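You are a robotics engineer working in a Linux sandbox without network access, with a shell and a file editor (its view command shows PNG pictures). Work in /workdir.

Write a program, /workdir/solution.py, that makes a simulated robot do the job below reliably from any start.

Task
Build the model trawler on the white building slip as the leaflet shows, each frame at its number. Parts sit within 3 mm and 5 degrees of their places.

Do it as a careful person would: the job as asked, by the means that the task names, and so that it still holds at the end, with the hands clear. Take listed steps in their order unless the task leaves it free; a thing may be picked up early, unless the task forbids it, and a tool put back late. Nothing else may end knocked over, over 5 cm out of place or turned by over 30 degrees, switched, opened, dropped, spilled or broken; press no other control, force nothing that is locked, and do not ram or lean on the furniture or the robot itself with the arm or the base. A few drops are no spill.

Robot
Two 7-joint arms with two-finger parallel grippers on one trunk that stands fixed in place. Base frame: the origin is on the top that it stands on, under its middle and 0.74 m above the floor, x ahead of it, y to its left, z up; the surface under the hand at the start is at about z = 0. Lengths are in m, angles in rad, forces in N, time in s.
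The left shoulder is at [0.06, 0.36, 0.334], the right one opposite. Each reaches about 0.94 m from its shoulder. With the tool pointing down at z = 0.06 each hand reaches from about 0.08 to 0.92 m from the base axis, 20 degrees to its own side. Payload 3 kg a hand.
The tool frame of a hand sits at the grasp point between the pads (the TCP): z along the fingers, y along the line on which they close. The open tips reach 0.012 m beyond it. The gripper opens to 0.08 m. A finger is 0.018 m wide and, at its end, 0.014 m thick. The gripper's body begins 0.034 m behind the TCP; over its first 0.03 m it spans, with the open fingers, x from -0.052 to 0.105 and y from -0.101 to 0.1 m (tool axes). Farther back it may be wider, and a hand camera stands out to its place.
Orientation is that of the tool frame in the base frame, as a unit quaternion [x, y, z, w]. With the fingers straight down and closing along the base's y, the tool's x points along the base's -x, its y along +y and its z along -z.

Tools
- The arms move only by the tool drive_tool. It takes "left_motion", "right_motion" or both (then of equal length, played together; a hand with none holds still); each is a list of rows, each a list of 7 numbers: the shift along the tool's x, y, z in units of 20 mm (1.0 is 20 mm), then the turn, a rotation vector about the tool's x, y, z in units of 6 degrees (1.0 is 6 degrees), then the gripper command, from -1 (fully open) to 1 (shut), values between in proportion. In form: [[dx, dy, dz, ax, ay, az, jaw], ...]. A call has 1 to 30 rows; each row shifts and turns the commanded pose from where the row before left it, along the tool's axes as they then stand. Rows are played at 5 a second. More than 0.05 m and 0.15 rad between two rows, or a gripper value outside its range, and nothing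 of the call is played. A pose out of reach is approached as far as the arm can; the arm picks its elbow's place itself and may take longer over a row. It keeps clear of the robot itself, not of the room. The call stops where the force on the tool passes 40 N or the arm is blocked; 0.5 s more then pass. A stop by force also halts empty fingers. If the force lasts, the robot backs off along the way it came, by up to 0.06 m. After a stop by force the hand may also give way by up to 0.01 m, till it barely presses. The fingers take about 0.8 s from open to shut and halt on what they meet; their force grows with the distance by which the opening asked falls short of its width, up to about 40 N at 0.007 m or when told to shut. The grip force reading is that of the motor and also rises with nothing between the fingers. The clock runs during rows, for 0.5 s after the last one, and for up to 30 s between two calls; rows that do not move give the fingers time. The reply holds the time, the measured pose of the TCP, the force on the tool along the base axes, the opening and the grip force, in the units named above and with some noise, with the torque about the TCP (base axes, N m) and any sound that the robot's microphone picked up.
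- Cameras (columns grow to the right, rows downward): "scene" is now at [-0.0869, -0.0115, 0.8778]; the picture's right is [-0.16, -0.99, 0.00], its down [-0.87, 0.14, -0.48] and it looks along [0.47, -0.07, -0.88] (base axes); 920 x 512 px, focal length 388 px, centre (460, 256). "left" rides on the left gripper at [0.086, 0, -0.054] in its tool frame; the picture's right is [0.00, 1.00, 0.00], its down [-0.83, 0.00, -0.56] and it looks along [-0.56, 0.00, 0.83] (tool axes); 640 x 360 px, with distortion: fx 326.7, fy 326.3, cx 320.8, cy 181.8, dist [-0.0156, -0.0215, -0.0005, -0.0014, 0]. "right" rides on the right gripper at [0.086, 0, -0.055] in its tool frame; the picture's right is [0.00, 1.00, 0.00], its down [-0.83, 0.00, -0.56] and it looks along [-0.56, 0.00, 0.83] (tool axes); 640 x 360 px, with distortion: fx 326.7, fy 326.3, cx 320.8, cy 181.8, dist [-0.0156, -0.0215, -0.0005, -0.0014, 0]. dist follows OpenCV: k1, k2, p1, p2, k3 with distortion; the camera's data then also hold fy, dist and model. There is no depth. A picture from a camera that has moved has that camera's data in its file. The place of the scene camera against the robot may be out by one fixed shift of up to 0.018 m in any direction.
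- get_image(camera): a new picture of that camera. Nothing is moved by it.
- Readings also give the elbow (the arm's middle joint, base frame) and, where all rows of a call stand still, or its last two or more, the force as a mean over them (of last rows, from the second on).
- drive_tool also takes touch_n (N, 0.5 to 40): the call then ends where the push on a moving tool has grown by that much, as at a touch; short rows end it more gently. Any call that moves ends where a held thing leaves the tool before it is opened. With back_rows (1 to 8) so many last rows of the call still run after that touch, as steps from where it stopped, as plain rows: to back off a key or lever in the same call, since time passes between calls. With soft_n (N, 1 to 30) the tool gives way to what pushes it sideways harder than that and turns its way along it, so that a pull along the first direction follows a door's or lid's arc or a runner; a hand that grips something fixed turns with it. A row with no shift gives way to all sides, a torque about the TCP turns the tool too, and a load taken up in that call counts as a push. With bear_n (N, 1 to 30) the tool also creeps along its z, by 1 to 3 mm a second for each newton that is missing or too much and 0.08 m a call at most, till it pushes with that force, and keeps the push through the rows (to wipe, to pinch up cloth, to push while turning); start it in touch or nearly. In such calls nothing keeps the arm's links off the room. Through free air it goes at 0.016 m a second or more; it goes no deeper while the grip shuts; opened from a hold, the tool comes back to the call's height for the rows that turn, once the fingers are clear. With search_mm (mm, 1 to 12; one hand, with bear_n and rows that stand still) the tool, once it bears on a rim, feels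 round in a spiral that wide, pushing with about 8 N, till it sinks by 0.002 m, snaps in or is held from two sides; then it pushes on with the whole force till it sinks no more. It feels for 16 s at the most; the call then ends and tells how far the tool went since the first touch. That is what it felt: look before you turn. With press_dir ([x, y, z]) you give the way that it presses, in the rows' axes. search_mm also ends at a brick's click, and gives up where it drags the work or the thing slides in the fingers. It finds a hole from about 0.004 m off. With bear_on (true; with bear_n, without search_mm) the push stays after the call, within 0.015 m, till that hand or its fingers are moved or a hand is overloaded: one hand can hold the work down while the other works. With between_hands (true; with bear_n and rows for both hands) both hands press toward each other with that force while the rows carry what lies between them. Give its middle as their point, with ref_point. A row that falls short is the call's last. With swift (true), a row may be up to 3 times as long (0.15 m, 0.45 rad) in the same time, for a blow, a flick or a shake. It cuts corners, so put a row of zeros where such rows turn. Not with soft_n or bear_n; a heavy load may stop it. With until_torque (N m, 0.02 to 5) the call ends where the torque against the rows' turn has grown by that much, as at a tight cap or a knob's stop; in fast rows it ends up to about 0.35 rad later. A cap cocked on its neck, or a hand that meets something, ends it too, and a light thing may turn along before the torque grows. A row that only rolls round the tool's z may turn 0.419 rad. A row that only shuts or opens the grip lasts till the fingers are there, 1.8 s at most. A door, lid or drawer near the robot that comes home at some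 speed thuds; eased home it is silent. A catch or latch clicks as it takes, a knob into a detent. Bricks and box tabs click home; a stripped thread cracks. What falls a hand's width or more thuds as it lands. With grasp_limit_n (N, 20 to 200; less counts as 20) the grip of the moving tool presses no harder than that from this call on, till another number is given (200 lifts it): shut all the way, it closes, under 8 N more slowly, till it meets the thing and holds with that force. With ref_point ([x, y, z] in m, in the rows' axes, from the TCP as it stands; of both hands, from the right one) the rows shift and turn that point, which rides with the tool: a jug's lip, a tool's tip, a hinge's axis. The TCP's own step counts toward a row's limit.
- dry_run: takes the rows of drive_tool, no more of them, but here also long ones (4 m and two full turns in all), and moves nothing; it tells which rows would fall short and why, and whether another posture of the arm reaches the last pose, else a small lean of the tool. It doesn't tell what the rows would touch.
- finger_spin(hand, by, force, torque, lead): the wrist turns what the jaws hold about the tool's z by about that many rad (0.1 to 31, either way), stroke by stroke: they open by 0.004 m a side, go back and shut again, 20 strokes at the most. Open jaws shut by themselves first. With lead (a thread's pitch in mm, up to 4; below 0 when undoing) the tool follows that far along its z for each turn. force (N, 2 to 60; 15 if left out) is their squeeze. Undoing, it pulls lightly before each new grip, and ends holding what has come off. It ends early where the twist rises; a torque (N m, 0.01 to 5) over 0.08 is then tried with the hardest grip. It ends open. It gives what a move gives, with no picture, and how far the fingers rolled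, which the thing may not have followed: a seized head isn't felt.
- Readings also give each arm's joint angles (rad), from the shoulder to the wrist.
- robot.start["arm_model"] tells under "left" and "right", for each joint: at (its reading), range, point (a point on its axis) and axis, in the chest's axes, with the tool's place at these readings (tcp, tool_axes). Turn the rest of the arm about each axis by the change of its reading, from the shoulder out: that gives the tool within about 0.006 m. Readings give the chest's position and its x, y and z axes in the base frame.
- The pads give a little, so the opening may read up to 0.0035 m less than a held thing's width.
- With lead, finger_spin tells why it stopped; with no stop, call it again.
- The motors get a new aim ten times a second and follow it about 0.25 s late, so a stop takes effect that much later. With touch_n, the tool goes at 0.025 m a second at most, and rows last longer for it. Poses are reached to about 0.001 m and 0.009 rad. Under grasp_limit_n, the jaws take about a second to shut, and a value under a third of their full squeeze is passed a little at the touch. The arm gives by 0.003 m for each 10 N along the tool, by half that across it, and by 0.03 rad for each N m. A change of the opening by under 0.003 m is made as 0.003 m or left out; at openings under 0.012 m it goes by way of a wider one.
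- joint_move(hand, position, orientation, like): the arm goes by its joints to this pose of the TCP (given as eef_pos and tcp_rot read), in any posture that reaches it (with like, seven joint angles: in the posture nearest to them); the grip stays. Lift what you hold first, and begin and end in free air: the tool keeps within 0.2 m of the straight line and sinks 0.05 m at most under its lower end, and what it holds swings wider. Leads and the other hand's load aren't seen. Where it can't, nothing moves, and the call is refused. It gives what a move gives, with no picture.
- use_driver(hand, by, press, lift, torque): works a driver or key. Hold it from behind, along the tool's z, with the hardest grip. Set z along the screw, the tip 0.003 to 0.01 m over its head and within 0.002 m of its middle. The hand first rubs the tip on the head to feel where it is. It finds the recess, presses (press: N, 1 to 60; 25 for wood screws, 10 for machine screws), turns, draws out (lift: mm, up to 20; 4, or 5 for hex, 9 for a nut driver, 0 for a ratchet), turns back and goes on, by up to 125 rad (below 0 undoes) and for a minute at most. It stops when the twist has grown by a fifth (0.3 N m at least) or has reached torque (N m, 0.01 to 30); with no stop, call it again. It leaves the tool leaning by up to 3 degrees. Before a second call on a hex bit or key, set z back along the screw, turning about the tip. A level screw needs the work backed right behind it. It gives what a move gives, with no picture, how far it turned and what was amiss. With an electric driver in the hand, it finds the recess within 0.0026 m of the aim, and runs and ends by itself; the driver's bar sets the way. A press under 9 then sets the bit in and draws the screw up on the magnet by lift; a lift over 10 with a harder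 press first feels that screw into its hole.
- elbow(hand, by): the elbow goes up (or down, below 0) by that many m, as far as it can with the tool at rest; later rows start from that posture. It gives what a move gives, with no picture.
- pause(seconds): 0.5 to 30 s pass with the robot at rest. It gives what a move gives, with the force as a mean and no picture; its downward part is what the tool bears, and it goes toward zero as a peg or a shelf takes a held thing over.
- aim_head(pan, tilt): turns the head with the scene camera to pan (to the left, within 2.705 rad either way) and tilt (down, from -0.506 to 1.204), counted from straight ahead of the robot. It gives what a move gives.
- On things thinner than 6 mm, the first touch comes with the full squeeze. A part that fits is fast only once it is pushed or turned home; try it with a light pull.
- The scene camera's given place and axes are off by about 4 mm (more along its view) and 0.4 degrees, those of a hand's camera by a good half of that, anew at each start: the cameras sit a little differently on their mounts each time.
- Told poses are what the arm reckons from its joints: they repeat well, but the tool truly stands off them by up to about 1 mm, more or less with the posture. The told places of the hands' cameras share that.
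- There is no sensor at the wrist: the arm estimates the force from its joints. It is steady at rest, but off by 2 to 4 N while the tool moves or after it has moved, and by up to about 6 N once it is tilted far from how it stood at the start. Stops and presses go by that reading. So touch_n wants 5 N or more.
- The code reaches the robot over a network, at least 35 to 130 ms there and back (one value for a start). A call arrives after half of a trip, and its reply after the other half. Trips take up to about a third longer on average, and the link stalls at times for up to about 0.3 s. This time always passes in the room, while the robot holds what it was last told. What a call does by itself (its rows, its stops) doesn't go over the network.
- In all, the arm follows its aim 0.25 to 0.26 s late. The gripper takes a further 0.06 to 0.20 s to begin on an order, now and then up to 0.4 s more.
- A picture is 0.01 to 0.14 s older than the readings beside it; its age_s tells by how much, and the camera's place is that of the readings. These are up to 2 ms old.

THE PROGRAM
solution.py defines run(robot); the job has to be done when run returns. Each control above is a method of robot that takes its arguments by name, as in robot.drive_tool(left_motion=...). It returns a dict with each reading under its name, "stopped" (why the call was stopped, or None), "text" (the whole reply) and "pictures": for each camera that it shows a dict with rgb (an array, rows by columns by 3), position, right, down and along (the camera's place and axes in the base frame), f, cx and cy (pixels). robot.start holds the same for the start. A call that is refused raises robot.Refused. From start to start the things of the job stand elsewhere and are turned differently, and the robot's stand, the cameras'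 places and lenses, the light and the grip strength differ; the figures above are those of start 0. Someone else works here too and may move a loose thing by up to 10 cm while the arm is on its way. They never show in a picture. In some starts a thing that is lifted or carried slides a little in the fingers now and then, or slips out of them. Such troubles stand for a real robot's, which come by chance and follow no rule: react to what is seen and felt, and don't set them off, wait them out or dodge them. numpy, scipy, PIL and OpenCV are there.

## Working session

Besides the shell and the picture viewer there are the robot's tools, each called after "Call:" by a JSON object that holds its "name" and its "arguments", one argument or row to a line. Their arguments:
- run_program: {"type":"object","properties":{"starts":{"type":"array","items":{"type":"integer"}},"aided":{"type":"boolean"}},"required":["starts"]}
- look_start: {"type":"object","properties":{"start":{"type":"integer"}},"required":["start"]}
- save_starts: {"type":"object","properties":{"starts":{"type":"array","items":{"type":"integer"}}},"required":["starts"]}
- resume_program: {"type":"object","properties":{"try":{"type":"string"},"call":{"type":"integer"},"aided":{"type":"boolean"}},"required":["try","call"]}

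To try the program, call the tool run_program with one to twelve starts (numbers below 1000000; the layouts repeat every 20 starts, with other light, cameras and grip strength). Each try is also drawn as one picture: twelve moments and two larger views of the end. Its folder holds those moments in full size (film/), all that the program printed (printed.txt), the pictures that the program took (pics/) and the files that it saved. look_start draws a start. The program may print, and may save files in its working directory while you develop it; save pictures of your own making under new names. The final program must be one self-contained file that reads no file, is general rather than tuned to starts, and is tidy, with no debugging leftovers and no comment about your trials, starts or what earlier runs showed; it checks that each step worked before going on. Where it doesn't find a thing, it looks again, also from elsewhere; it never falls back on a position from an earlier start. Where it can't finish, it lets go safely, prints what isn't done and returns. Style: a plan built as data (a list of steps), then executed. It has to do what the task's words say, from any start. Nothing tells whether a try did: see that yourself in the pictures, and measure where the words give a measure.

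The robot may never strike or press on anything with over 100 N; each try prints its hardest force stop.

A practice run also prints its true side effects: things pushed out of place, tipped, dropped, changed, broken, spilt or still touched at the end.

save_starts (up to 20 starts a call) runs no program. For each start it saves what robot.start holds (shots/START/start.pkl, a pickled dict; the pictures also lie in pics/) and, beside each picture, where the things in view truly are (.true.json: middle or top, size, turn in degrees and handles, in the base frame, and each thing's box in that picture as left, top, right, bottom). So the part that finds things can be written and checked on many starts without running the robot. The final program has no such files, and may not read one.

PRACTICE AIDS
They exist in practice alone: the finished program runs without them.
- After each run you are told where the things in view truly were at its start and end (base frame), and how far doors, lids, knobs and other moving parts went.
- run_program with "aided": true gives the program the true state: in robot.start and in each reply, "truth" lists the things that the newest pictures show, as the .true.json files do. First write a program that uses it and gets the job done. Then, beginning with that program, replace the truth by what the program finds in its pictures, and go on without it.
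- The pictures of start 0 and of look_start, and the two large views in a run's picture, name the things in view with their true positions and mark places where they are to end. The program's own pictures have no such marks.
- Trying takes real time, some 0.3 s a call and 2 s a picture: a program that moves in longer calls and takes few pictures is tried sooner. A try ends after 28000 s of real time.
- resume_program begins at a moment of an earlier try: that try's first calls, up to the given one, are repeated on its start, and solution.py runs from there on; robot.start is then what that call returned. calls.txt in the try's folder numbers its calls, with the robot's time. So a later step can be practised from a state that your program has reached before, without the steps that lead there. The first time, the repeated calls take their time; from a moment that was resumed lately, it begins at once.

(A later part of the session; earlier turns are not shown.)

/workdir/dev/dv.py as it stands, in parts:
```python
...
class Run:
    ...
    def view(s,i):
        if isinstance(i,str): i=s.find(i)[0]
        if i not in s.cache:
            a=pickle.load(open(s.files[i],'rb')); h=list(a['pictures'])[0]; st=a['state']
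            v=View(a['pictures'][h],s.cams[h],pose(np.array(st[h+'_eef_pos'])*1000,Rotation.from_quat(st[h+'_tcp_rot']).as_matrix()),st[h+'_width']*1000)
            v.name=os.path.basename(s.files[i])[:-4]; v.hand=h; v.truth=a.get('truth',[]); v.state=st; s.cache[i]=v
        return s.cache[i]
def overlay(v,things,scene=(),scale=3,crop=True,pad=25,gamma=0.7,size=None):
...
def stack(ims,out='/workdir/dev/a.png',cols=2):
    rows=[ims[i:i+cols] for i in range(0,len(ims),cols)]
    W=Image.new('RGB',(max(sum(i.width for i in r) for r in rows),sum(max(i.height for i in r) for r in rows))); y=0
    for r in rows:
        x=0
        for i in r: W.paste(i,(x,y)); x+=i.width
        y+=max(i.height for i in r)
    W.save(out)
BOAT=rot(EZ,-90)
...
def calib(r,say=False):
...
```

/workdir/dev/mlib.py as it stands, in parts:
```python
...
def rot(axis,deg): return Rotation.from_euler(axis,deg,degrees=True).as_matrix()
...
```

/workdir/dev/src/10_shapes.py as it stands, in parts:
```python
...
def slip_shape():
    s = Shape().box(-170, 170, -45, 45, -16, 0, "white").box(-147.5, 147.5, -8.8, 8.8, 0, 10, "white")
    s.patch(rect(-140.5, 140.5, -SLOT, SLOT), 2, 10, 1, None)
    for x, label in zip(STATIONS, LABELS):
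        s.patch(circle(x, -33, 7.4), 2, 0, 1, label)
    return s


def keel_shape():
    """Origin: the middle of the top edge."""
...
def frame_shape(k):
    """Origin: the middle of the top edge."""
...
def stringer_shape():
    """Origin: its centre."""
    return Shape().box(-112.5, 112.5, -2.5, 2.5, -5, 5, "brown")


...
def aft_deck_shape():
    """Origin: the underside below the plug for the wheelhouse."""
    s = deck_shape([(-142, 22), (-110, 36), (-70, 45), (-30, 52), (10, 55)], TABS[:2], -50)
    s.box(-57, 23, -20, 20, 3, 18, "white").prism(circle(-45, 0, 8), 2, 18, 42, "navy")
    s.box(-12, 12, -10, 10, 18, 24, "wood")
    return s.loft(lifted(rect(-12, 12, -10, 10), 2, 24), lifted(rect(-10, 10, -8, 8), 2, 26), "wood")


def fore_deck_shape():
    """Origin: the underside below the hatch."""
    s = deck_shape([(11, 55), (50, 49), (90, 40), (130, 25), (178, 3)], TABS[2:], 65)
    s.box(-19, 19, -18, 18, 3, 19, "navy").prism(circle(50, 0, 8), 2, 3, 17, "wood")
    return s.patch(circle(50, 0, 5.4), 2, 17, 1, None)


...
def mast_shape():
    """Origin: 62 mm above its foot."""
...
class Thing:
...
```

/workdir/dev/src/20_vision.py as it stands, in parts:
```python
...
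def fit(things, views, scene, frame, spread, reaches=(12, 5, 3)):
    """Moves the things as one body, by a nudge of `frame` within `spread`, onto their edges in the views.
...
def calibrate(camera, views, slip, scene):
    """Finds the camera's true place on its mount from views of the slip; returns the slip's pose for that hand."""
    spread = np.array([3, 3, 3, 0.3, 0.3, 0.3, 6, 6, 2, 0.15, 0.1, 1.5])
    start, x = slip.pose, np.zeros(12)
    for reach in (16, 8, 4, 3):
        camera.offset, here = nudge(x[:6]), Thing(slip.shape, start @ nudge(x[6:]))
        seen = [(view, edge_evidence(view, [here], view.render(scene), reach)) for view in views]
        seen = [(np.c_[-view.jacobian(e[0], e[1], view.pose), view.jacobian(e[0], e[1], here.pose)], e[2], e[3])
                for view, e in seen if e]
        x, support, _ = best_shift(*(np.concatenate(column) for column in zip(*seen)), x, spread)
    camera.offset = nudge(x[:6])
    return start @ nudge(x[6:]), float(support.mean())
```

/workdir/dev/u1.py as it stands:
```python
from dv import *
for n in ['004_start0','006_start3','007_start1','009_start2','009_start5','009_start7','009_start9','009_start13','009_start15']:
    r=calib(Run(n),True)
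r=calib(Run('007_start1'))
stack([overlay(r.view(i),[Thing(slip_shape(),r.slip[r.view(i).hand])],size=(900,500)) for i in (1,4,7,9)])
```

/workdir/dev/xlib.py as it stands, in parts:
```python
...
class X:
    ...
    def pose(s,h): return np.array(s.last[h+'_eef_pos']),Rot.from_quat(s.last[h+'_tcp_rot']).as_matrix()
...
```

```bash
cd /workdir; cat dev/mlib.py dev/e7.py dev/kin0.py dev/mont.py
```

```text
import math, pickle
import numpy as np
from scipy.spatial.transform import Rotation
DOWN=np.diag([-1.,1,-1])
def rot(axis,deg): return Rotation.from_euler(axis,deg,degrees=True).as_matrix()
def pose(p=(0,0,0),R=np.eye(3)):
    T=np.eye(4); T[:3,:3]=R; T[:3,3]=p; return T
def down(p,yaw=0,pitch=0,roll=0): return pose(p,rot('z',yaw)@rot('y',pitch)@rot('x',roll)@DOWN)
def moved(T,d): 
    T=T.copy(); T[:3,3]+=d; return T
def rotvec(R): return Rotation.from_matrix(R).as_rotvec()
def expm(v): return Rotation.from_rotvec(v).as_matrix()
def wrap(a): return (a+180)%360-180
def turned(T,axis,deg,about):
    Q=expm(np.array(axis,float)*math.radians(deg)); return pose(Q@(T[:3,3]-about)+about,Q@T[:3,:3])
class Rig:
    def __init__(s,robot):
        s.robot=robot; s.state=robot.start; s.n=0; s.calls=0
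        s.left=Hand(s,'left',1); s.right=Hand(s,'right',-1)
class Hand:
    def __init__(s,rig,name,side):
        s.rig=rig; s.name=name; s.side=side; s.sh=np.array([60,360.*side]); s.jaw=float(np.clip(1-s.width/40,-1,1)) if s.get('grip_force')<5 else 1
    def get(s,k): return s.rig.state[s.name+'_'+k]
    @property
    def pose(s): return pose(np.array(s.get('eef_pos'))*1000,Rotation.from_quat(s.get('tcp_rot')).as_matrix())
    @property
    def width(s): return s.get('width')*1000
    def drive(s,rows,**kw):
        for i in range(0,len(rows),30):
            s.rig.state=s.rig.robot.drive_tool(**{s.name+'_motion':rows[i:i+30]},**kw); s.rig.calls+=1
            if s.rig.state['stopped']: break
        return s.rig.state['stopped']
    def rows(s,goals,step=40,turn=0.13):
        T=s.pose; out=[]
        for G in goals:
            rv=rotvec(T[:3,:3].T@G[:3,:3]); d=G[:3,3]-T[:3,3]
            n=max(1,math.ceil(np.linalg.norm(d)/step),math.ceil(np.linalg.norm(rv)/turn))
            for i in range(n):
                R=T[:3,:3]@expm(rv*i/n); out.append([*(R.T@d/n/20).tolist(),*(np.degrees(rv)/n/6).tolist(),s.jaw])
            T=G
        return out
    def err(s,G):
        T=s.pose; return T[:3,3]-G[:3,3],np.degrees(rotvec(T[:3,:3]@G[:3,:3].T))
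    def say(s,tag,G=None):
        e=s.err(G) if G is not None else (s.pose[:3,3],np.zeros(3))
        print(f"#{s.rig.calls} t={s.rig.state['time_s']:.1f} {s.name} {tag} z={s.pose[2,3]:.1f} err {np.round(e[0],1)} rot {np.round(e[1],2)} F {s.get('contact_force')} M {s.get('wrist_torque')} w {s.width:.1f} g {s.get('grip_force')} stop {s.rig.state['stopped']}")
    def go(s,*goals,width=None,step=40,hold=0,tag='go',**kw):
        if width is not None: s.jaw=1-width/40
        r=s.drive(s.rows(goals,step)+[[0]*6+[s.jaw]]*hold,**kw)
        if tag: s.say(tag,goals[-1])
        return r
    def grip(s,width,**kw):
        s.jaw=1-width/40; s.drive([[0]*6+[s.jaw]],**kw); s.say('grip')
    def settle(s,G,tol=0.2,rtol=0.2,n=6):
        for i in range(n):
            e,r=s.err(G)
            if np.abs(e[:2]).max()<=tol and abs(e[2])<0.6 and np.abs(r).max()<=rtol: break
            s.go(G,tag=None)
        s.say(f'settle{i}',G)
    def polar(s,T):
        d=T[:2,3]-s.sh; b=math.degrees(math.atan2(d[1],d[0]))
        q=Rotation.from_matrix(T[:3,:3]@DOWN).as_quat(); yaw=math.degrees(2*math.atan2(q[2],q[3]))
        mid=b-45*s.side; yaw=mid+wrap(yaw-mid)
        return np.r_[np.hypot(*d),b,T[2,3],yaw,rotvec(rot('z',-yaw)@T[:3,:3]@DOWN)]
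    def arc(s,A,B):
        a,b=s.polar(A),s.polar(B); n=max(1,math.ceil(max(np.linalg.norm(A[:3,3]-B[:3,3])*1.1/38,(abs(a[3]-b[3])+np.degrees(np.linalg.norm(a[4:]-b[4:])))/7.2)))
        out=[]
        for i in range(1,n+1):
            c=a+(b-a)*i/n; t=math.radians(c[1])
            out.append(pose([s.sh[0]+c[0]*math.cos(t),s.sh[1]+c[0]*math.sin(t),c[2]],rot('z',c[3])@expm(c[4:])@DOWN))
        return out
    def travel(s,G,z=170,**kw):
        T=s.pose; A=moved(T,[0,0,max(0,z-T[2,3])]); B=moved(G,[0,0,max(0,z-G[2,3])])
        s.go(A,*s.arc(A,B),G,tag='travel',**kw)
    def park(s): s.travel(down([330,400*s.side,620],-45*s.side))
    def snap(s,tag):
        a=s.rig.robot.get_image(camera=s.name); s.rig.calls+=1; a['state']={k:v for k,v in s.rig.state.items() if k!='pictures'}
        pickle.dump(a,open(f'{s.rig.n:03d}_{s.name}_{tag}.pkl','wb')); s.rig.n+=1
        return a
    def view(s,target,dist,yaw,pitch,tag,z=170):
        T=down([0,0,0],yaw,pitch); T[:3,3]=np.array(target)-T[:3,:3]@(np.array([-0.5628,0,0.8267])*dist+[86,0,-54])
        s.travel(T,z=z,hold=1); return s.snap(tag)
X0=357.35
SIZES={1:(68,36),2:(86,44),3:(100,48),4:(108,48),5:(94,48),6:(76,48),7:(44,46)}
K={}
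def note(a):
    seen={}
    for t in a.get('truth',[]) if isinstance(a.get('truth'),list) else a.get('truth',{}).get('things',[]):
        n=t['name']; c=np.array(t['centre'])*1000
        if n=='hull frame': n='f%d'%min(SIZES,key=lambda k:abs(SIZES[k][0]-1000*max(t['size'][:2]))+abs(SIZES[k][1]-1000*t['size'][2]))
        if n=='brown stringer':
            known=[k for k in ('s0','s1') if k in K]
            n=min(known,key=lambda k:np.linalg.norm(K[k][0]-c)) if len(known)==2 else ('s0' if c[1]<K.get('building slip',[[0,0,0]])[0][1] else 's1')
        seen[n]=(c,t['yaw'],t['tilt'])
    K.update(seen); return seen
def snap(h,tag): return note(h.snap(tag))
def insert(h,G,depth,how):
    h.go(moved(G,[0,0,depth+2]),step=10,tag=None)
    h.go(moved(G,[0,0,-1.5]),step=3,touch_n=6,tag='down')
    offs=[(0.8,0),(-0.8,0),(0,0.8),(0,-0.8),(1.6,0),(-1.6,0)]
    for i in range(6):
        z=h.pose[2,3]-G[2,3]
        if z<1.8: break
        if how=='search' and i<2:
            h.drive([[0]*6+[h.jaw]]*2,bear_n=6,search_mm=1.5+i); h.say('search',G)
        else:
            d=offs[i]; h.go(moved(G,[*d,z+3]),step=10,tag=None)
            h.go(moved(G,[*d,-1.5]),step=3,touch_n=6,tag='retry%s'%(d,))
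    return h.pose[2,3]-G[2,3]<1.8
def run(robot):
    g=Rig(robot); L,R=g.left,g.right; used=[L]
    pickle.dump(robot.start,open('start.pk','wb'))
    def use(h):
        if used[0] is not h: used[0].park()
        used[0]=h; return h
    def hand(p): 
        return min((L,R),key=lambda h:(lambda r:r+(1000 if r<300 else 0))(np.hypot(*(np.array(p[:2])-h.sh))))
    R.park()
    for h,s in ((L,-1),(R,1)):
        use(h)
        for y,yaw,pitch in ((300,90,20),(130,0,25)):
            note(h.view([370,-s*y,10],360,s*yaw,pitch,'over'))
        YC=round(K['building slip'][0][1]/50)*50 if 'building slip' in K else 0
        for yaw,pitch,y,d in [(0,10,0,200),(90,34,0,250),(90,0,0,200),(180,20,0,220)]:
            note(h.view([340,YC+y,26],d,s*yaw,pitch,'cal'))
    K0=dict(K); print({k:(v[0].tolist(),v[1],v[2]) for k,v in K.items()})
    def lean():
        return 0.
    def job(name,h,P,G,w,up,depth,how,z,after=0,hover=8,ow=None):
        use(h)
        h.travel(moved(P,[0,0,up]),z=max(z,170),width=w,hold=1); s=snap(h,name+'_pre')
        c0=K[name][0]
        if np.linalg.norm(c0-K0[name][0])>2.5:
            print('!!MOVED',name,K0[name],K[name]); 
            D=pose(c0)@pose(R=rot('z',K[name][1]-K0[name][1]))@pose(-K0[name][0]); P=D@P
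            h.go(moved(P,[0,0,up]),hold=1); snap(h,name+'_pre2')
        h.go(moved(P,[0,0,8]),step=15,tag=None); h.go(P,step=4,touch_n=8); h.grip(0); P1=h.pose
        def inhand(tag):
            s=snap(h,name+'_'+tag)
            if name not in s: print('!!UNSEEN',name,tag,h.width); return None
            d=(np.linalg.inv(h.pose)@np.r_[s[name][0],1]-np.linalg.inv(P1)@np.r_[c0,1])[:3]
            if np.linalg.norm(d)>1.6 or abs(s[name][2]-K0[name][2])>1: print('!!SLID',name,tag,np.round(d,1),s[name],h.width,h.get('grip_force'))
            return d
        h.go(moved(P1,[0,0,42]),step=8,tag='lift')
        if h.width<2: print('!!DROP lift',name); inhand('drop'); h.go(moved(P1,[0,0,100]),width=60); snap(h,name+'_drop2'); return
        h.travel(moved(G,[0,0,depth+hover]),z=z,hold=1); d=inhand('hover')
        if h.width<2: print('!!DROP carry',name,K[name]); h.go(moved(h.pose,[0,0,100]),width=60); snap(h,name+'_drop2'); print(K[name]); return
        if d is not None and np.linalg.norm(d)>1.6: G=moved(G,-G[:3,:3]@d)
        ok=insert(h,G,depth,how)
        if not ok: print('!!FAILED',name); snap(h,name+'_fail')
        T=h.pose; T[:2,3]=G[:2,3]; T[:3,:3]=G[:3,:3]; h.go(moved(T,[0,0,after+0.3]),step=3,tag='centre')
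        h.grip(ow or w); h.go(moved(G,[0,0,50]),hold=1,tag=None); snap(h,name+'_done'); print(name,K[name],'keel',K['plywood keel'])
    h=hand([X0-88,YC]); yaw=-90*h.side
    job('plywood keel',h,down([X0-88,YC-8,58],yaw),down([X0,YC-8,74],yaw),30,45,10,'search',120)
    fr={1:(0,260),2:(-60,-280),3:(120,260),4:(60,-280),5:(-60,260),6:(0,-280),7:(60,260)}
    for k in sorted(fr,key=lambda k:hand([X0+fr[k][0],YC+fr[k][1]]) is not used[0]):
        x,y=fr[k]; h=hand([X0+x,YC+y]); yaw=-90*h.side
        P=down([X0+x,YC+y,57.5],yaw); G=down([X0,YC+150-40*k,83.5],yaw-90)
        job('f%d'%k,h,moved(P,-14*P[:3,0]),moved(G,-14*G[:3,0]),30,35,SIZES[k][1],'search',165,ow=22)
    for n,y,v in (('s0',-145,21),('s1',125,-21)):
        h=hand([X0-140,YC+y+40]); yaw=-90*h.side
        job(n,h,down([X0-140,YC+y+40,32.5],yaw),down([X0+v,YC+50,93],yaw),24,40,10,'peck',140,after=6,ow=16)
    for name,y,u,z,w,pitch in (('aft deck',73.8,-50,41,33,8),('fore deck',-79.7,64.5,30,48,14)):
        h=used[0]
        job(name,h,down([X0+118,YC+y,z],0,pitch),down([X0,YC-u,z+76],0,pitch),w,50,7,'peck',160)
    c,yaw,tilt=K['trawler wheelhouse']; K0['trawler wheelhouse']=K['trawler wheelhouse']
    use(R); R.view(c,200,60,10,'wh_a',z=200); R.view(c,200,130,10,'wh_b',z=200)
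    m=K['trawler mast'][0]
    if tilt<3 and np.linalg.norm(m[:2]-c[:2])>115:
        t=0 if -60<yaw<120 else 180
        job('trawler wheelhouse',R,down([c[0],c[1],c[2]+12],yaw+t),down([X0,YC+50,135],(t-90) if t else -90),56,70,7,'peck',190)
    if np.linalg.norm(m[:2]-K['trawler wheelhouse'][0][:2])>45:
        job('trawler mast',R,down([X0+130,YC-325,72],90),down([X0,YC-115,151],90),26,50,14,'peck',200)
    R.view([X0,YC,100],260,0,0,'end',z=230); R.park()
import numpy as np, pickle
from scipy.spatial.transform import Rotation as Rot
def fk(m,q,chest=np.array([0,0,0.3341])):
    R=np.eye(3); t=np.zeros(3); J=[]
    for i in range(7):
        a=R@np.array(m['axis'][i]); a/=np.linalg.norm(a); p=R@np.array(m['point'][i])+t
        Q=Rot.from_rotvec(a*(q[i]-m['at'][i])).as_matrix(); R=Q@R; t=Q@(t-p)+p; J.append((a,p+chest))
    return R@np.array(m['tcp'])+t+chest, R@np.array(m['tool_axes']).T, J
import sys,pickle,glob,numpy as np
from PIL import Image,ImageDraw
def load(f):
    if f.endswith('.pkl'):
        a=pickle.load(open(f,'rb')); p=list(a['pictures'].values())[0] if 'pictures' in a else a
        return Image.fromarray(np.asarray(p['rgb']).astype(np.uint8))
    return Image.open(f).convert('RGB')
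def mont(out,files,cols=2,scale=1.5,rot=False,crop=None):
    ims=[]
    for f in files:
        im=load(f)
        if crop: im=im.crop(crop)
        if rot: im=im.rotate(180)
        im=im.resize((int(im.width*scale),int(im.height*scale)),Image.LANCZOS)
        ImageDraw.Draw(im).text((4,4),f.split('/')[-1],fill=(255,0,0)); ims.append(im)
    w=max(i.width for i in ims);h=max(i.height for i in ims)
    W=Image.new('RGB',(w*cols,h*((len(ims)+cols-1)//cols)))
    for i,im in enumerate(ims): W.paste(im,((i%cols)*w,(i//cols)*h))
    W.save(out)
if __name__=='__main__':
    mont(sys.argv[1],sys.argv[5:],int(sys.argv[2]),float(sys.argv[3]),sys.argv[4]=='r')
```

```bash
cd /workdir; for d in runs/*; do echo $d $(ls $d/*.pkl 2>/dev/null| wc -l) $(ls $d | grep -v pkl | tr '\n' ' '); done; ls runs/007_start1 runs/008_start1 runs/009_start5 runs/006_start3 runs/004_start0 | tr '\n' ' '; ls shots shots/0 shots/0/pics; cat shots/0/pics/*scene*.true.json
```

```text
runs/002_start1 0 pics
runs/003_start0 27 calls.txt film.png printed.txt solution.py
runs/004_start0 35 calls.txt film.png printed.txt solution.py start.pk
runs/005_start0 0 calls.txt film.png printed.txt solution.py
runs/006_start3 50 calls.txt film.png printed.txt solution.py start.pk
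runs/007_start1 56 calls.txt film.png printed.txt solution.py start.pk
runs/008_start1 33 calls.txt film.png printed.txt solution.py
runs/009_start13 57 calls.txt film.png printed.txt solution.py start.pk
runs/009_start15 59 calls.txt film.png printed.txt solution.py start.pk
runs/009_start2 61 calls.txt film.png printed.txt solution.py start.pk
runs/009_start5 61 calls.txt film.png printed.txt solution.py start.pk
runs/009_start7 58 calls.txt film.png printed.txt solution.py start.pk
runs/009_start9 62 calls.txt film.png printed.txt solution.py start.pk
runs/004_start0: 000_left_cal.pkl 001_left_cal.pkl 002_left_cal.pkl 003_left_cal.pkl 004_left_cal.pkl 005_left_cal.pkl 006_left_cal.pkl 007_left_cal.pkl 008_left_cal.pkl 009_left_cal.pkl 010_left_cal.pkl 011_left_cal.pkl 012_left_cal.pkl 013_left_cal.pkl 014_left_cal.pkl 015_left_cal.pkl 016_left_cal.pkl 017_left_back.pkl 018_right_cal.pkl 019_right_cal.pkl 020_right_cal.pkl 021_right_cal.pkl 022_right_cal.pkl 023_right_cal.pkl 024_right_cal.pkl 025_right_cal.pkl 026_right_cal.pkl 027_right_cal.pkl 028_right_cal.pkl 029_right_cal.pkl 030_right_cal.pkl 031_right_cal.pkl 032_right_cal.pkl 033_right_cal.pkl 034_right_cal.pkl calls.txt film.png printed.txt solution.py start.pk  runs/006_start3: 000_left_cal.pkl 001_left_cal.pkl 002_left_cal.pkl 003_left_cal.pkl 004_left_cal.pkl 005_left_cal.pkl 006_left_cal.pkl 007_left_aft.pkl 008_left_aft.pkl 009_left_aft.pkl 010_left_fore.pkl 011_left_fore.pkl 012_left_fore.pkl 013_left_keel.pkl 014_left_keel.pkl 015_left_stringer.pkl 016_left_frame.pkl 017_left_leaf.pkl 018_left_room.pkl 019_left_room.pkl 020_right_cal.pkl 021_right_cal.pkl 022_right_cal.pkl 023_right_cal.pkl 024_right_cal.pkl 025_right_cal.pkl 026_right_cal.pkl 027_right_stringer.pkl 028_right_frame.pkl 029_right_mast.pkl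 030_right_wh.pkl 031_right_wh.pkl 032_right_wh.pkl 033_right_wh.pkl 034_right_wh.pkl 035_right_wh.pkl 036_left_hand.pkl 037_left_hand.pkl 038_left_hand.pkl 039_left_hand.pkl 040_left_hand.pkl 041_left_hand.pkl 042_left_hand.pkl 043_right_fingers.pkl 044_right_fingers.pkl 045_right_fingers.pkl 046_right_fingers.pkl 047_right_fingers.pkl 048_right_fingers.pkl 049_right_fingers.pkl calls.txt film.png printed.txt solution.py start.pk  runs/007_start1: 000_right_cal.pkl 001_right_cal.pkl 002_right_cal.pkl 003_right_cal.pkl 004_right_cal.pkl 005_right_cal.pkl 006_left_cal.pkl 007_left_cal.pkl 008_left_cal.pkl 009_left_cal.pkl 010_left_cal.pkl 011_left_cal.pkl 012_left_keel_pre.pkl 013_left_keel_at.pkl 014_left_keel_grip.pkl 015_left_keel_lift.pkl 016_left_keel_hover.pkl 017_left_keel_in.pkl 018_left_keel_done.pkl 019_left_f1_pre.pkl 020_left_f1_grip.pkl 021_left_f1_hover.pkl 022_left_f1_in.pkl 023_left_f1_done.pkl 024_left_f3_pre.pkl 025_left_f3_grip.pkl 026_left_f3_hover.pkl 027_left_f3_in.pkl 028_left_f3_done.pkl 029_left_f7_pre.pkl 030_left_f7_grip.pkl 031_left_f7_hover.pkl 032_left_f7_in.pkl 033_left_f7_done.pkl 034_right_f5_pre.pkl 035_right_f5_grip.pkl 036_right_f5_hover.pkl 037_right_f5_in.pkl 038_right_f5_done.pkl 039_right_f4_pre.pkl 040_right_f4_grip.pkl 041_right_f4_hover.pkl 042_right_f4_in.pkl 043_right_f4_done.pkl 044_right_f6_pre.pkl 045_right_f6_grip.pkl 046_right_f6_hover.pkl 047_right_f6_in.pkl 048_right_f6_done.pkl 049_left_f2_pre.pkl 050_left_f2_grip.pkl 051_left_f2_hover.pkl 052_left_f2_in.pkl 053_left_f2_done.pkl 054_left_end.pkl 055_left_end.pkl calls.txt film.png printed.txt solution.py start.pk  runs/008_start1: 000_left_st_pre.pkl 001_left_st_grip.pkl 002_left_st_hover.pkl 003_left_st_in.pkl 004_left_st_done.pkl 005_right_st_pre.pkl 006_right_st_grip.pkl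 007_right_st_hover.pkl 008_right_st_in.pkl 009_right_st_done.pkl 010_right_aft_pre.pkl 011_right_aft_at.pkl 012_right_aft_grip.pkl 013_right_aft_hover.pkl 014_right_aft_in.pkl 015_right_aft_done.pkl 016_right_fore_pre.pkl 017_right_fore_at.pkl 018_right_fore_grip.pkl 019_right_fore_hover.pkl 020_right_fore_in.pkl 021_right_fore_done.pkl 022_right_wh_pre.pkl 023_right_wh_grip.pkl 024_right_wh_hover.pkl 025_right_wh_in.pkl 026_right_wh_done.pkl 027_right_mast_pre.pkl 028_right_mast_grip.pkl 029_right_mast_hover.pkl 030_right_mast_in.pkl 031_right_mast_done.pkl 032_right_end.pkl calls.txt film.png printed.txt solution.py  runs/009_start5: 000_left_over.pkl 001_left_over.pkl 002_left_cal.pkl 003_left_cal.pkl 004_left_cal.pkl 005_left_cal.pkl 006_right_over.pkl 007_right_over.pkl 008_right_cal.pkl 009_right_cal.pkl 010_right_cal.pkl 011_right_cal.pkl 012_left_plywood keel_pre.pkl 013_left_plywood keel_hover.pkl 014_left_plywood keel_done.pkl 015_left_f2_pre.pkl 016_left_f2_hover.pkl 017_left_f2_done.pkl 018_left_f3_pre.pkl 019_left_f3_hover.pkl 020_left_f3_done.pkl 021_left_f7_pre.pkl 022_left_f7_hover.pkl 023_left_f7_done.pkl 024_right_f1_pre.pkl 025_right_f1_hover.pkl 026_right_f1_done.pkl 027_right_f4_pre.pkl 028_right_f4_hover.pkl 029_right_f4_done.pkl 030_right_f5_pre.pkl 031_right_f5_hover.pkl 032_right_f5_done.pkl 033_right_f6_pre.pkl 034_right_f6_hover.pkl 035_right_f6_done.pkl 036_right_s0_pre.pkl 037_right_s0_hover.pkl 038_right_s0_done.pkl 039_right_s1_pre.pkl 040_right_s1_pre2.pkl 041_right_s1_drop.pkl 042_right_s1_drop2.pkl 043_right_aft deck_pre.pkl 044_right_aft deck_hover.pkl 045_right_aft deck_fail.pkl 046_right_aft deck_done.pkl 047_right_fore deck_pre.pkl 048_right_fore deck_hover.pkl 049_right_fore deck_fail.pkl 050_right_fore deck_done.pkl 051_right_wh_a.pkl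 052_right_wh_b.pkl 053_right_trawler wheelhouse_pre.pkl 054_right_trawler wheelhouse_hover.pkl 055_right_trawler wheelhouse_fail.pkl 056_right_trawler wheelhouse_done.pkl 057_right_trawler mast_pre.pkl 058_right_trawler mast_hover.pkl 059_right_trawler mast_done.pkl 060_right_end.pkl calls.txt film.png printed.txt solution.py start.pk shots:
0
1
10
11
12
13
14
15
16
17
18
19
2
3
4
5
6
7
8
9

shots/0:
pics
start.pkl

shots/0/pics:
000_left.json
000_left.png
000_left.true.json
000_right.json
000_right.png
000_right.true.json
000_scene.json
000_scene.png
000_scene.true.json
{"time_s": 0.0, "things": [{"name": "plywood keel", "centre": [0.269, -0.018, 0.044], "size": [0.315, 0.004, 0.067], "yaw": -90.0, "tilt": 0, "foot_top_z": [0.01, 0.077], "box": [372, 276, 509, 307]}, {"name": "hull frame", "centre": [0.357, 0.26, 0.042], "size": [0.004, 0.068, 0.036], "yaw": 0.0, "tilt": 0, "foot_top_z": [0.024, 0.06], "box": [306, 269, 337, 279]}, {"name": "hull frame", "centre": [0.297, -0.28, 0.038], "size": [0.004, 0.086, 0.044], "yaw": 0.0, "tilt": 0, "foot_top_z": [0.016, 0.06], "box": [530, 259, 566, 272]}, {"name": "hull frame", "centre": [0.477, 0.26, 0.036], "size": [0.004, 0.1, 0.048], "yaw": 0.0, "tilt": 0, "foot_top_z": [0.012, 0.06], "box": [300, 225, 344, 241]}, {"name": "hull frame", "centre": [0.417, -0.28, 0.036], "size": [0.004, 0.108, 0.048], "yaw": 0.0, "tilt": 0, "foot_top_z": [0.012, 0.06], "box": [514, 217, 557, 233]}, {"name": "hull frame", "centre": [0.297, 0.26, 0.036], "size": [0.004, 0.094, 0.048], "yaw": 0.0, "tilt": 0, "foot_top_z": [0.012, 0.06], "box": [299, 291, 343, 305]}, {"name": "hull frame", "centre": [0.357, -0.28, 0.036], "size": [0.004, 0.076, 0.048], "yaw": 0.0, "tilt": 0, "foot_top_z": [0.012, 0.06], "box": [526, 238, 557, 251]}, {"name": "hull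 frame", "centre": [0.417, 0.26, 0.037], "size": [0.004, 0.044, 0.046], "yaw": 0.0, "tilt": 0, "foot_top_z": [0.014, 0.06], "box": [311, 247, 332, 259]}, {"name": "brown stringer", "centre": [0.217, 0.125, 0.02], "size": [0.225, 0.005, 0.01], "yaw": -90.0, "tilt": 0, "foot_top_z": [0.015, 0.025], "box": [335, 316, 433, 333]}, {"name": "brown stringer", "centre": [0.217, -0.145, 0.02], "size": [0.225, 0.005, 0.01], "yaw": -90.0, "tilt": 0, "foot_top_z": [0.015, 0.025], "box": [451, 299, 545, 316]}, {"name": "aft deck", "centre": [0.475, 0.09, 0.031], "size": [0.152, 0.11, 0.042], "yaw": -90.0, "tilt": 0, "foot_top_z": [0.01, 0.052], "box": [362, 210, 423, 246]}, {"name": "fore deck", "centre": [0.475, -0.109, 0.02], "size": [0.167, 0.11, 0.019], "yaw": -90.0, "tilt": 0, "foot_top_z": [0.01, 0.029], "box": [433, 208, 497, 243]}, {"name": "trawler wheelhouse", "centre": [0.554, -0.275, 0.025], "size": [0.042, 0.04, 0.038], "yaw": 135.0, "tilt": 15, "foot_top_z": [-0.001, 0.051], "box": [510, 177, 530, 197]}, {"name": "trawler mast", "centre": [0.487, -0.325, 0.055], "size": [0.01, 0.01, 0.09], "yaw": -90.0, "tilt": 0, "foot_top_z": [0.01, 0.1], "box": [542, 186, 551, 205]}, {"name": "leaflet", "centre": [0.644, -0.002, 0.133], "size": [0.42, 0.193, 0.265], "yaw": -89.0, "tilt": 0, "foot_top_z": [0.0, 0.265], "box": [323, 79, 498, 216]}, {"name": "building slip", "centre": [0.357, 0.0, 0.023], "size": [0.34, 0.09, 0.026], "yaw": -90.0, "tilt": 0, "foot_top_z": [0.01, 0.036], "box": [361, 239, 501, 291]}]}
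```

View /workdir/start0/pics/000_scene.png

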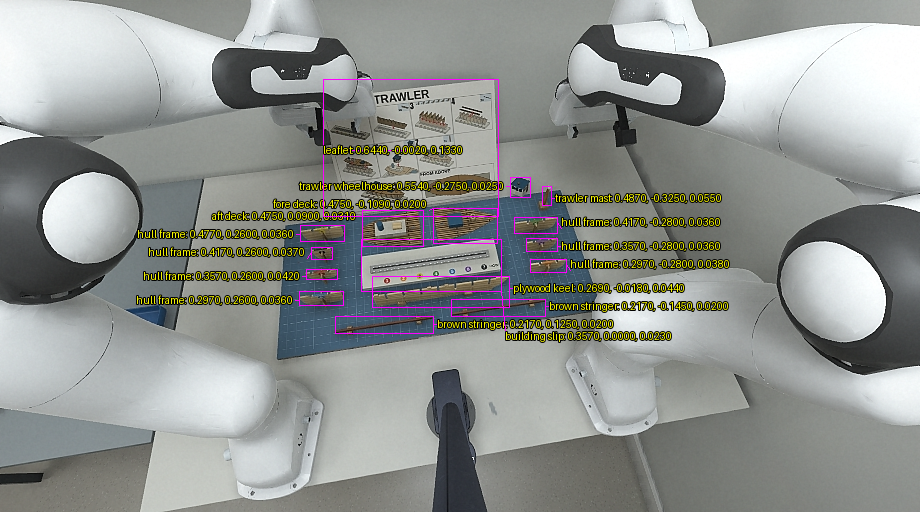

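View /workdir/dev/a.png

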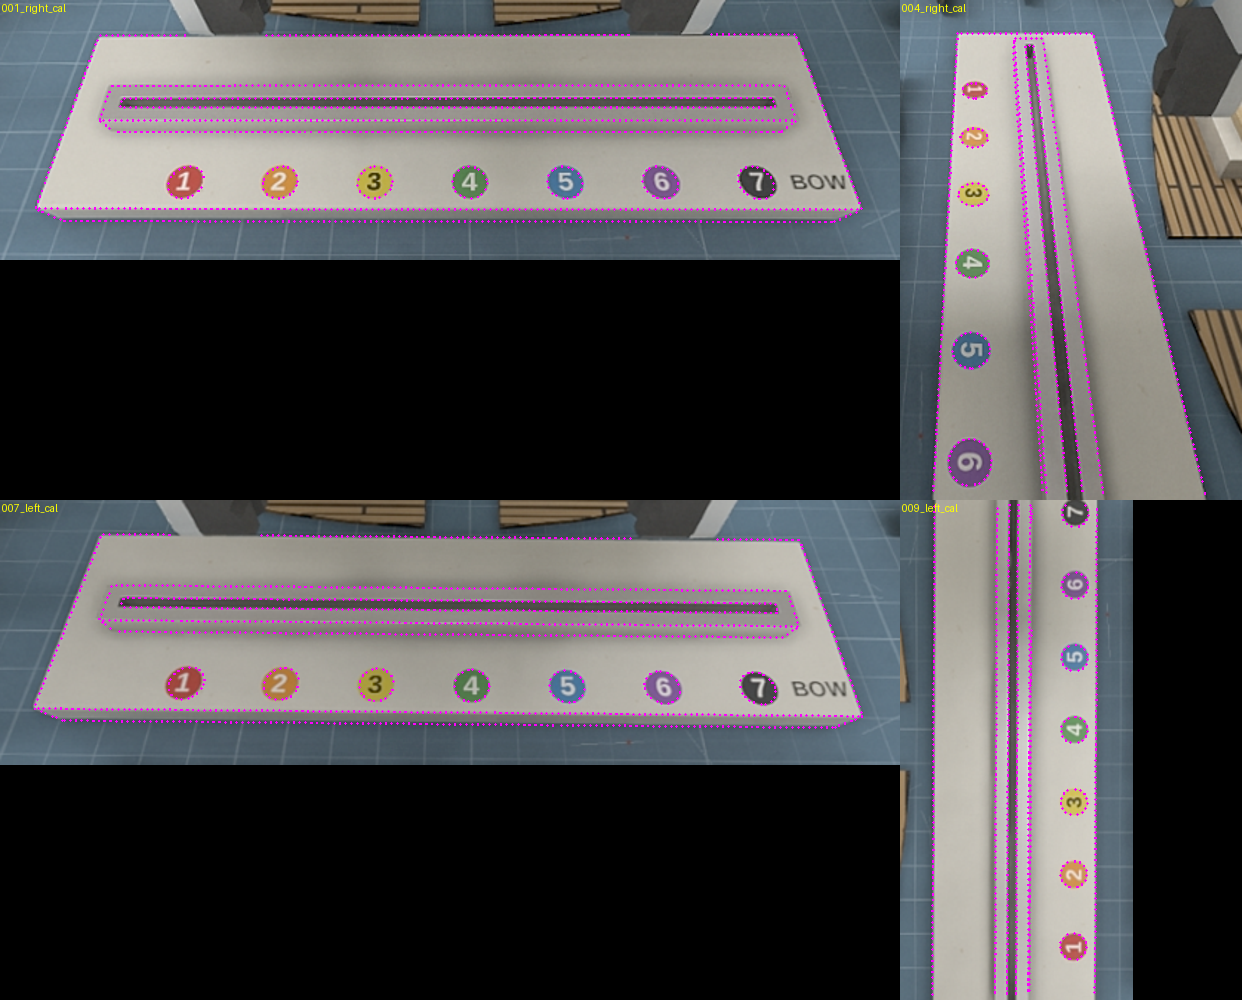

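```bash
cd /workdir/dev; cat >> dv.py <<'EOF'

def nominal(S):
    """parts at their start places, from the slip pose S"""
    def at(x,y,z,yaw=-90): return S@inv(pose((357.35,0,26),BOAT))@pose((357.35+x,y,z),rot(EZ,yaw))
    P={'slip':Thing(slip_shape(),S),'keel':Thing(keel_shape(),at(-88,0,70))}
    for k,(x,y) in {1:(0,260),2:(-60,-280),3:(120,260),4:(60,-280),5:(-60,260),6:(0,-280),7:(60,260)}.items(): P['f%d'%k]=Thing(frame_shape(k-1),at(x,y,60,0))
    P['s0']=Thing(stringer_shape(),at(-140,-145,20)); P['s1']=Thing(stringer_shape(),at(-140,125,20))
    P['aft']=Thing(aft_deck_shape(),at(118,73.8,10)); P['fore']=Thing(fore_deck_shape(),at(118,-79.7,10)); P['mast']=Thing(mast_shape(),at(130,-325,72))
    return P
def others(P,*n): return [t for k,t in P.items() if k not in n]
EOF
cat > u2.py <<'EOF'
from dv import *
r=calib(Run('006_start3'))
ims=[]
for n,idx in (('aft',(7,8,9)),('fore',(10,11,12))):
    vs=[r.view(i) for i in idx]; P=nominal(r.slip[vs[0].hand]); t=time.time()
    f=fit([P[n]],vs,others(P,n),P[n].pose,(3,3,1,0.3,0.3,2)); print(n,f.change,f.doubt,f.support,f.match,f.points,time.time()-t)
    P[n].pose=f.pose
    ims+=[overlay(v,[P[n]],others(P,n),size=(950,560),pad=10) for v in vs]
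stack(ims)
EOF
python3 u2.py
```

```text
aft [-0.11 -0.05  0.99  0.03 -0.04  0.  ] [0.15 0.12 0.23 0.23 0.19 0.16] 0.6631090044975281 0.691029819458927 1840 0.694014310836792
fore [ 0.48 -0.25  1.04 -0.01  0.02  0.03] [0.14 0.15 0.26 0.25 0.2  0.14] 0.6040254235267639 0.6791687994055446 1397 0.5648741722106934
```

View /workdir/dev/a.png

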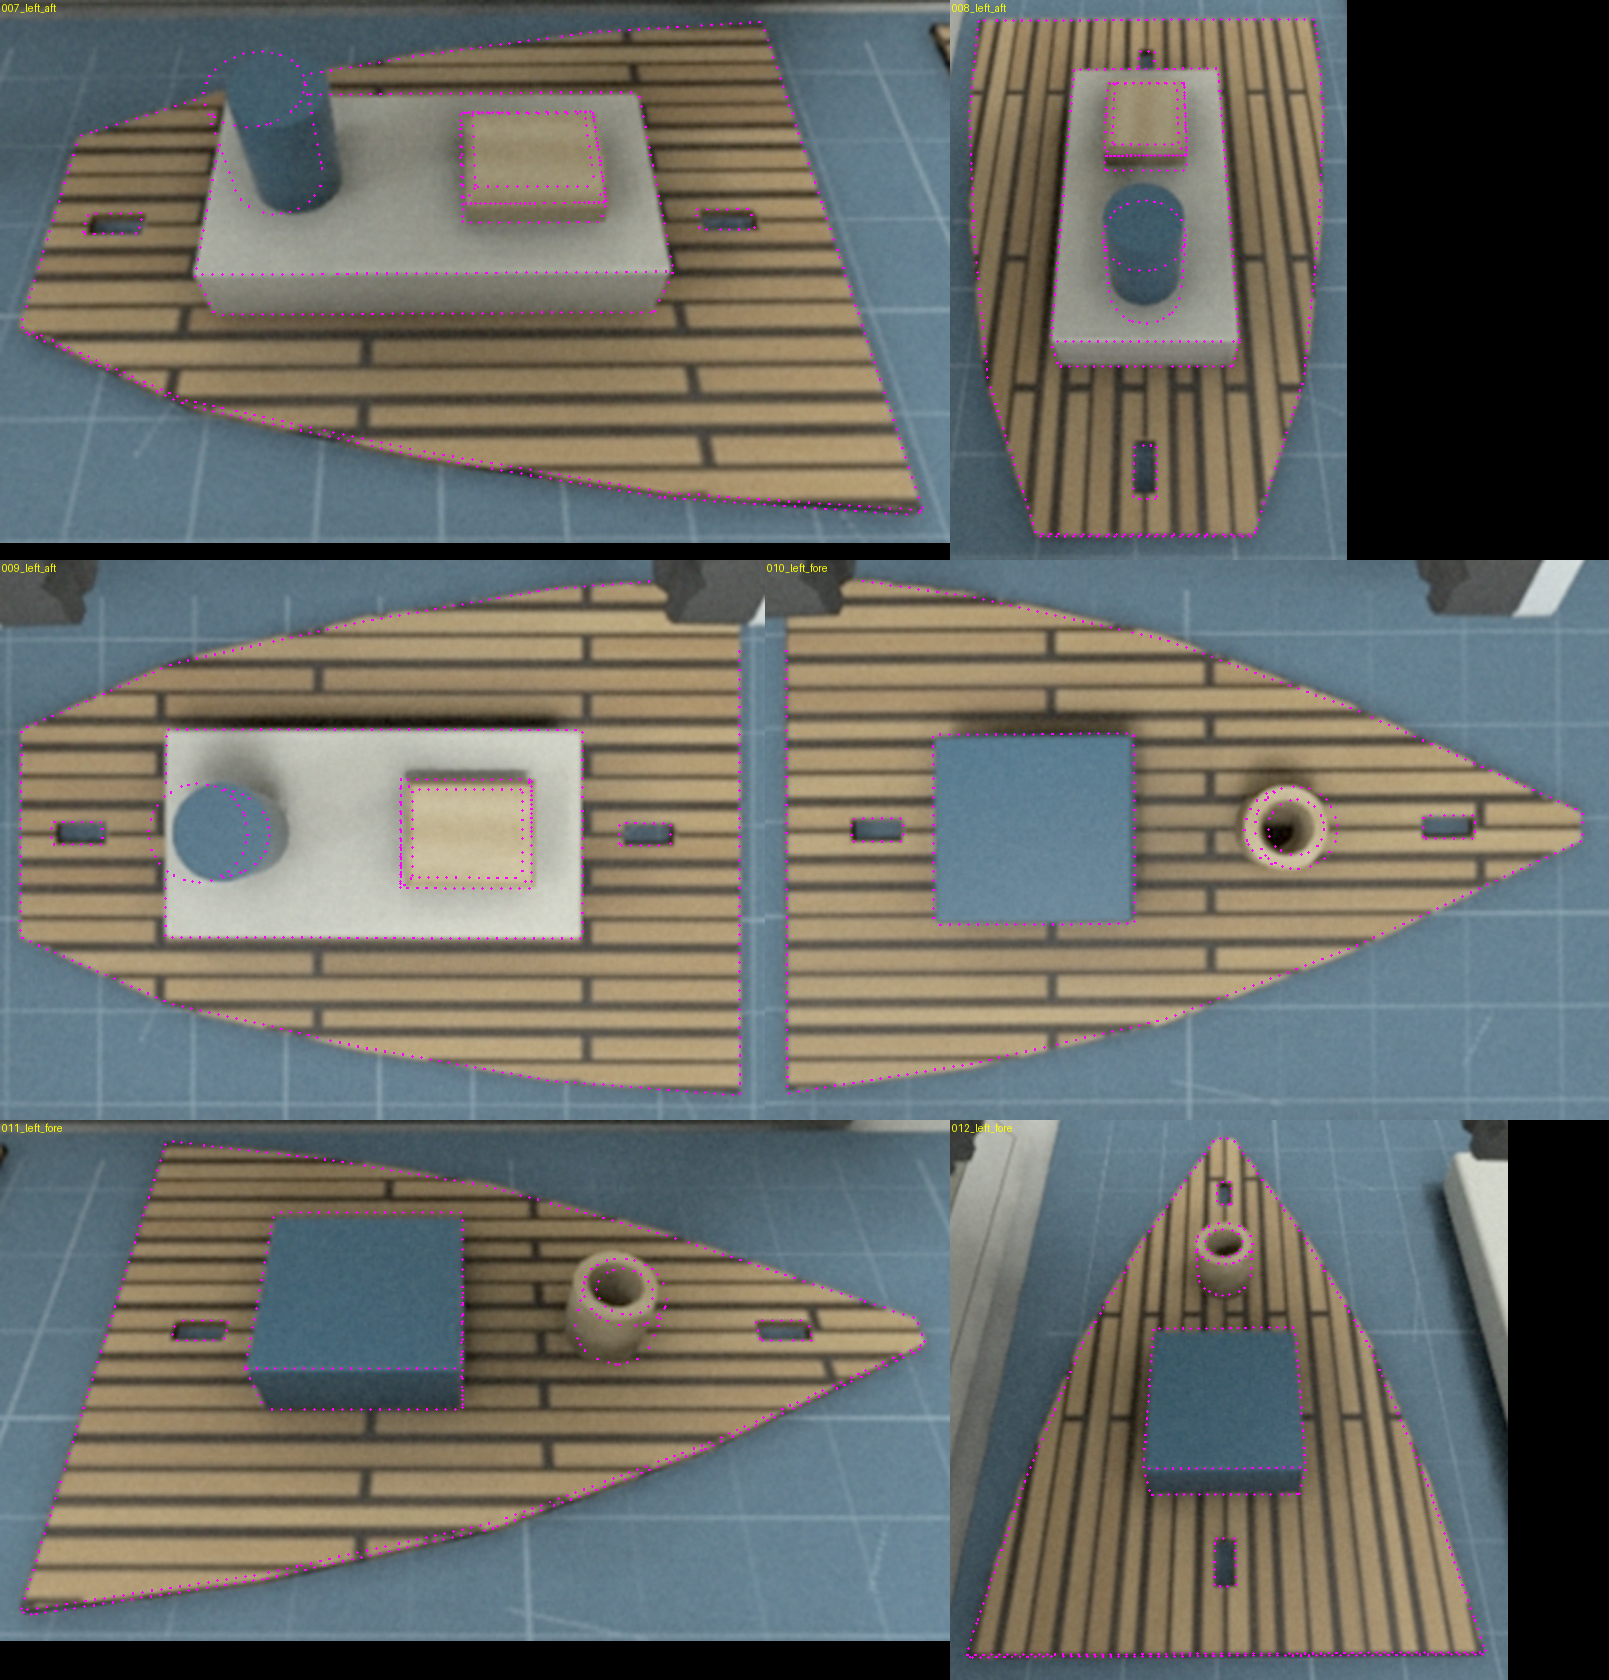

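```bash
cd /workdir/dev; sed -i 's/6, 6, 2, 0.15, 0.1, 1.5/6, 6, 0.5, 0.15, 0.1, 1.5/' src/20_vision.py; python3 u1.py; cat > u3.py <<'EOF'
from dv import *
r=calib(Run('006_start3'))
ims=[]
for n,idx in (('keel',(13,14)),('s1',(15,)),('mast',(29,))):
    vs=[r.view(i) for i in idx]; P=nominal(r.slip[vs[0].hand]); t=time.time()
    f=fit([P[n]],vs,others(P,n),P[n].pose,(2,2,0.3,0.3,0.3,1)); print(n,f.change,f.doubt,f.support,f.match,f.points,time.time()-t)
    P[n].pose=f.pose
    ims+=[overlay(v,[P[n]],others(P,n),size=(950,500),pad=15) for v in vs]
for i in (16,28):
    v=r.view(i); P=nominal(r.slip[v.hand]); ims.append(overlay(v,[P['f%d'%k] for k in range(1,8)],size=(950,560),pad=10))
stack(ims)
EOF
python3 u3.py
```

```text
004_start0 left [ 1.72 -1.17 -1.11] [-0.82 -0.89 -1.05] slip [357.66   0.21  25.82] [-0.01  0.03  0.11] 0.92 [-0.   -0.06] 1.9
004_start0 right [ 3.03 -3.2  -2.9 ] [ 0.46  3.28 -0.29] slip [357.62  -0.12  25.74] [ 0.    0.04 -0.01] 0.9 [-0.03 -0.05] 1.9
006_start3 left [-1.01  0.51 -4.12] [-3.07  2.06  1.04] slip [357.38  99.84  25.8 ] [-0.    0.03  0.05] 0.91 [-0.02 -0.07] 1.5
006_start3 right [-0.22 -0.37  1.74] [-0.02  2.19  0.41] slip [357.33  99.63  25.9 ] [-0.01  0.01  0.02] 0.91 [-0.01 -0.05] 1.6
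007_start1 left [-1.88  0.6  -0.05] [2.27 1.22 0.3 ] slip [357.23   0.08  25.91] [ 0.01  0.02 -0.3 ] 0.93 [ 0.02 -0.06] 1.3
007_start1 right [ 1.54 -1.57 -6.15] [0.86 3.63 0.14] slip [357.29  -0.    25.83] [0.   0.02 0.1 ] 0.93 [ 0.02 -0.06] 1.3
009_start2 left [-0.08  0.62  0.81] [-0.83 -0.18  0.11] slip [357.15 100.24  26.02] [-0.01  0.01  0.03] 0.93 [ 0.03 -0.05] 1.3
009_start2 right [0.03 2.22 1.95] [-0.87  1.57 -3.07] slip [356.78 100.17  25.98] [-0.    0.01 -0.05] 0.92 [ 0.06 -0.09] 1.2
009_start5 left [ 1.61 -2.56 -0.98] [ 1.15 -2.75  3.22] slip [357.28 100.    26.01] [ 0.01  0.01 -0.06] 0.92 [ 0.02 -0.05] 1.2
009_start5 right [ 0.91 -1.92 -4.81] [ 0.67  0.19 -2.78] slip [357.38  99.96  25.84] [-0.    0.02 -0.07] 0.91 [ 0.03 -0.08] 1.2
009_start7 left [-1.16 -0.33  0.33] [-0.62  1.46 -0.19] slip [357.12  99.85  26.04] [ 0.01  0.02 -0.07] 0.93 [-0.01 -0.01] 1.4
009_start7 right [-0.4   0.33  3.34] [ 2.25  3.16 -5.75] slip [356.59 100.08  26.05] [-0.01  0.02 -0.05] 0.91 [-0.02  0.  ] 1.1
009_start9 left [ 1.4  -2.32 -0.94] [ 0.87 -2.49  2.19] slip [357.04  99.51  26.  ] [-0.02  0.02  0.07] 0.91 [ 0.08 -0.15] 1.3
009_start9 right [ 0.19 -0.44 -0.09] [-3.61 -4.29  1.14] slip [356.92  99.53  26.04] [-0.01  0.03 -0.15] 0.9 [ 0.02 -0.07] 1.1
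009_start13 left [0.67 1.3  0.33] [-0.81  2.62  2.25] slip [ 357.17 -100.23   26.  ] [-0.    0.02 -0.04] 0.89 [ 0.   -0.05] 1.2
009_start13 right [ 2.94 -0.32 -4.32] [-2.38  2.25 -1.23] slip [356.93 -99.86  25.89] [-0.    0.02  0.1 ] 0.93 [ 0.02 -0.06] 1.3
009_start15 left [0.95 0.58 5.26] [-3.1   6.68 -1.29] slip [356.85 -49.88  26.16] [-0.01  0.02 -0.  ] 0.89 [-0.02 -0.01] 1.3
009_start15 right [-0.23 -2.59 -0.13] [-1.75  1.   -3.15] slip [356.51 -49.55  26.02] [-0.    0.02  0.11] 0.93 [ 0.   -0.04] 1.3
keel [ 0.28 -0.08  0.36 -0.2  -0.02 -0.06] [0.15 0.17 0.16 0.22 0.13 0.13] 0.8372693061828613 0.9501989322995844 1210 0.42775964736938477
s1 [0. 0. 0. 0. 0. 0.] [inf inf inf inf inf inf] 0.0 0.0 0 0.010681629180908203
mast [-0.28  2.16  0.09 -0.    0.09 -0.  ] [0.13 0.53 0.28 0.28 0.2  1.  ] 0.5289231538772583 0.8111141602323092 136 0.15508055686950684
```

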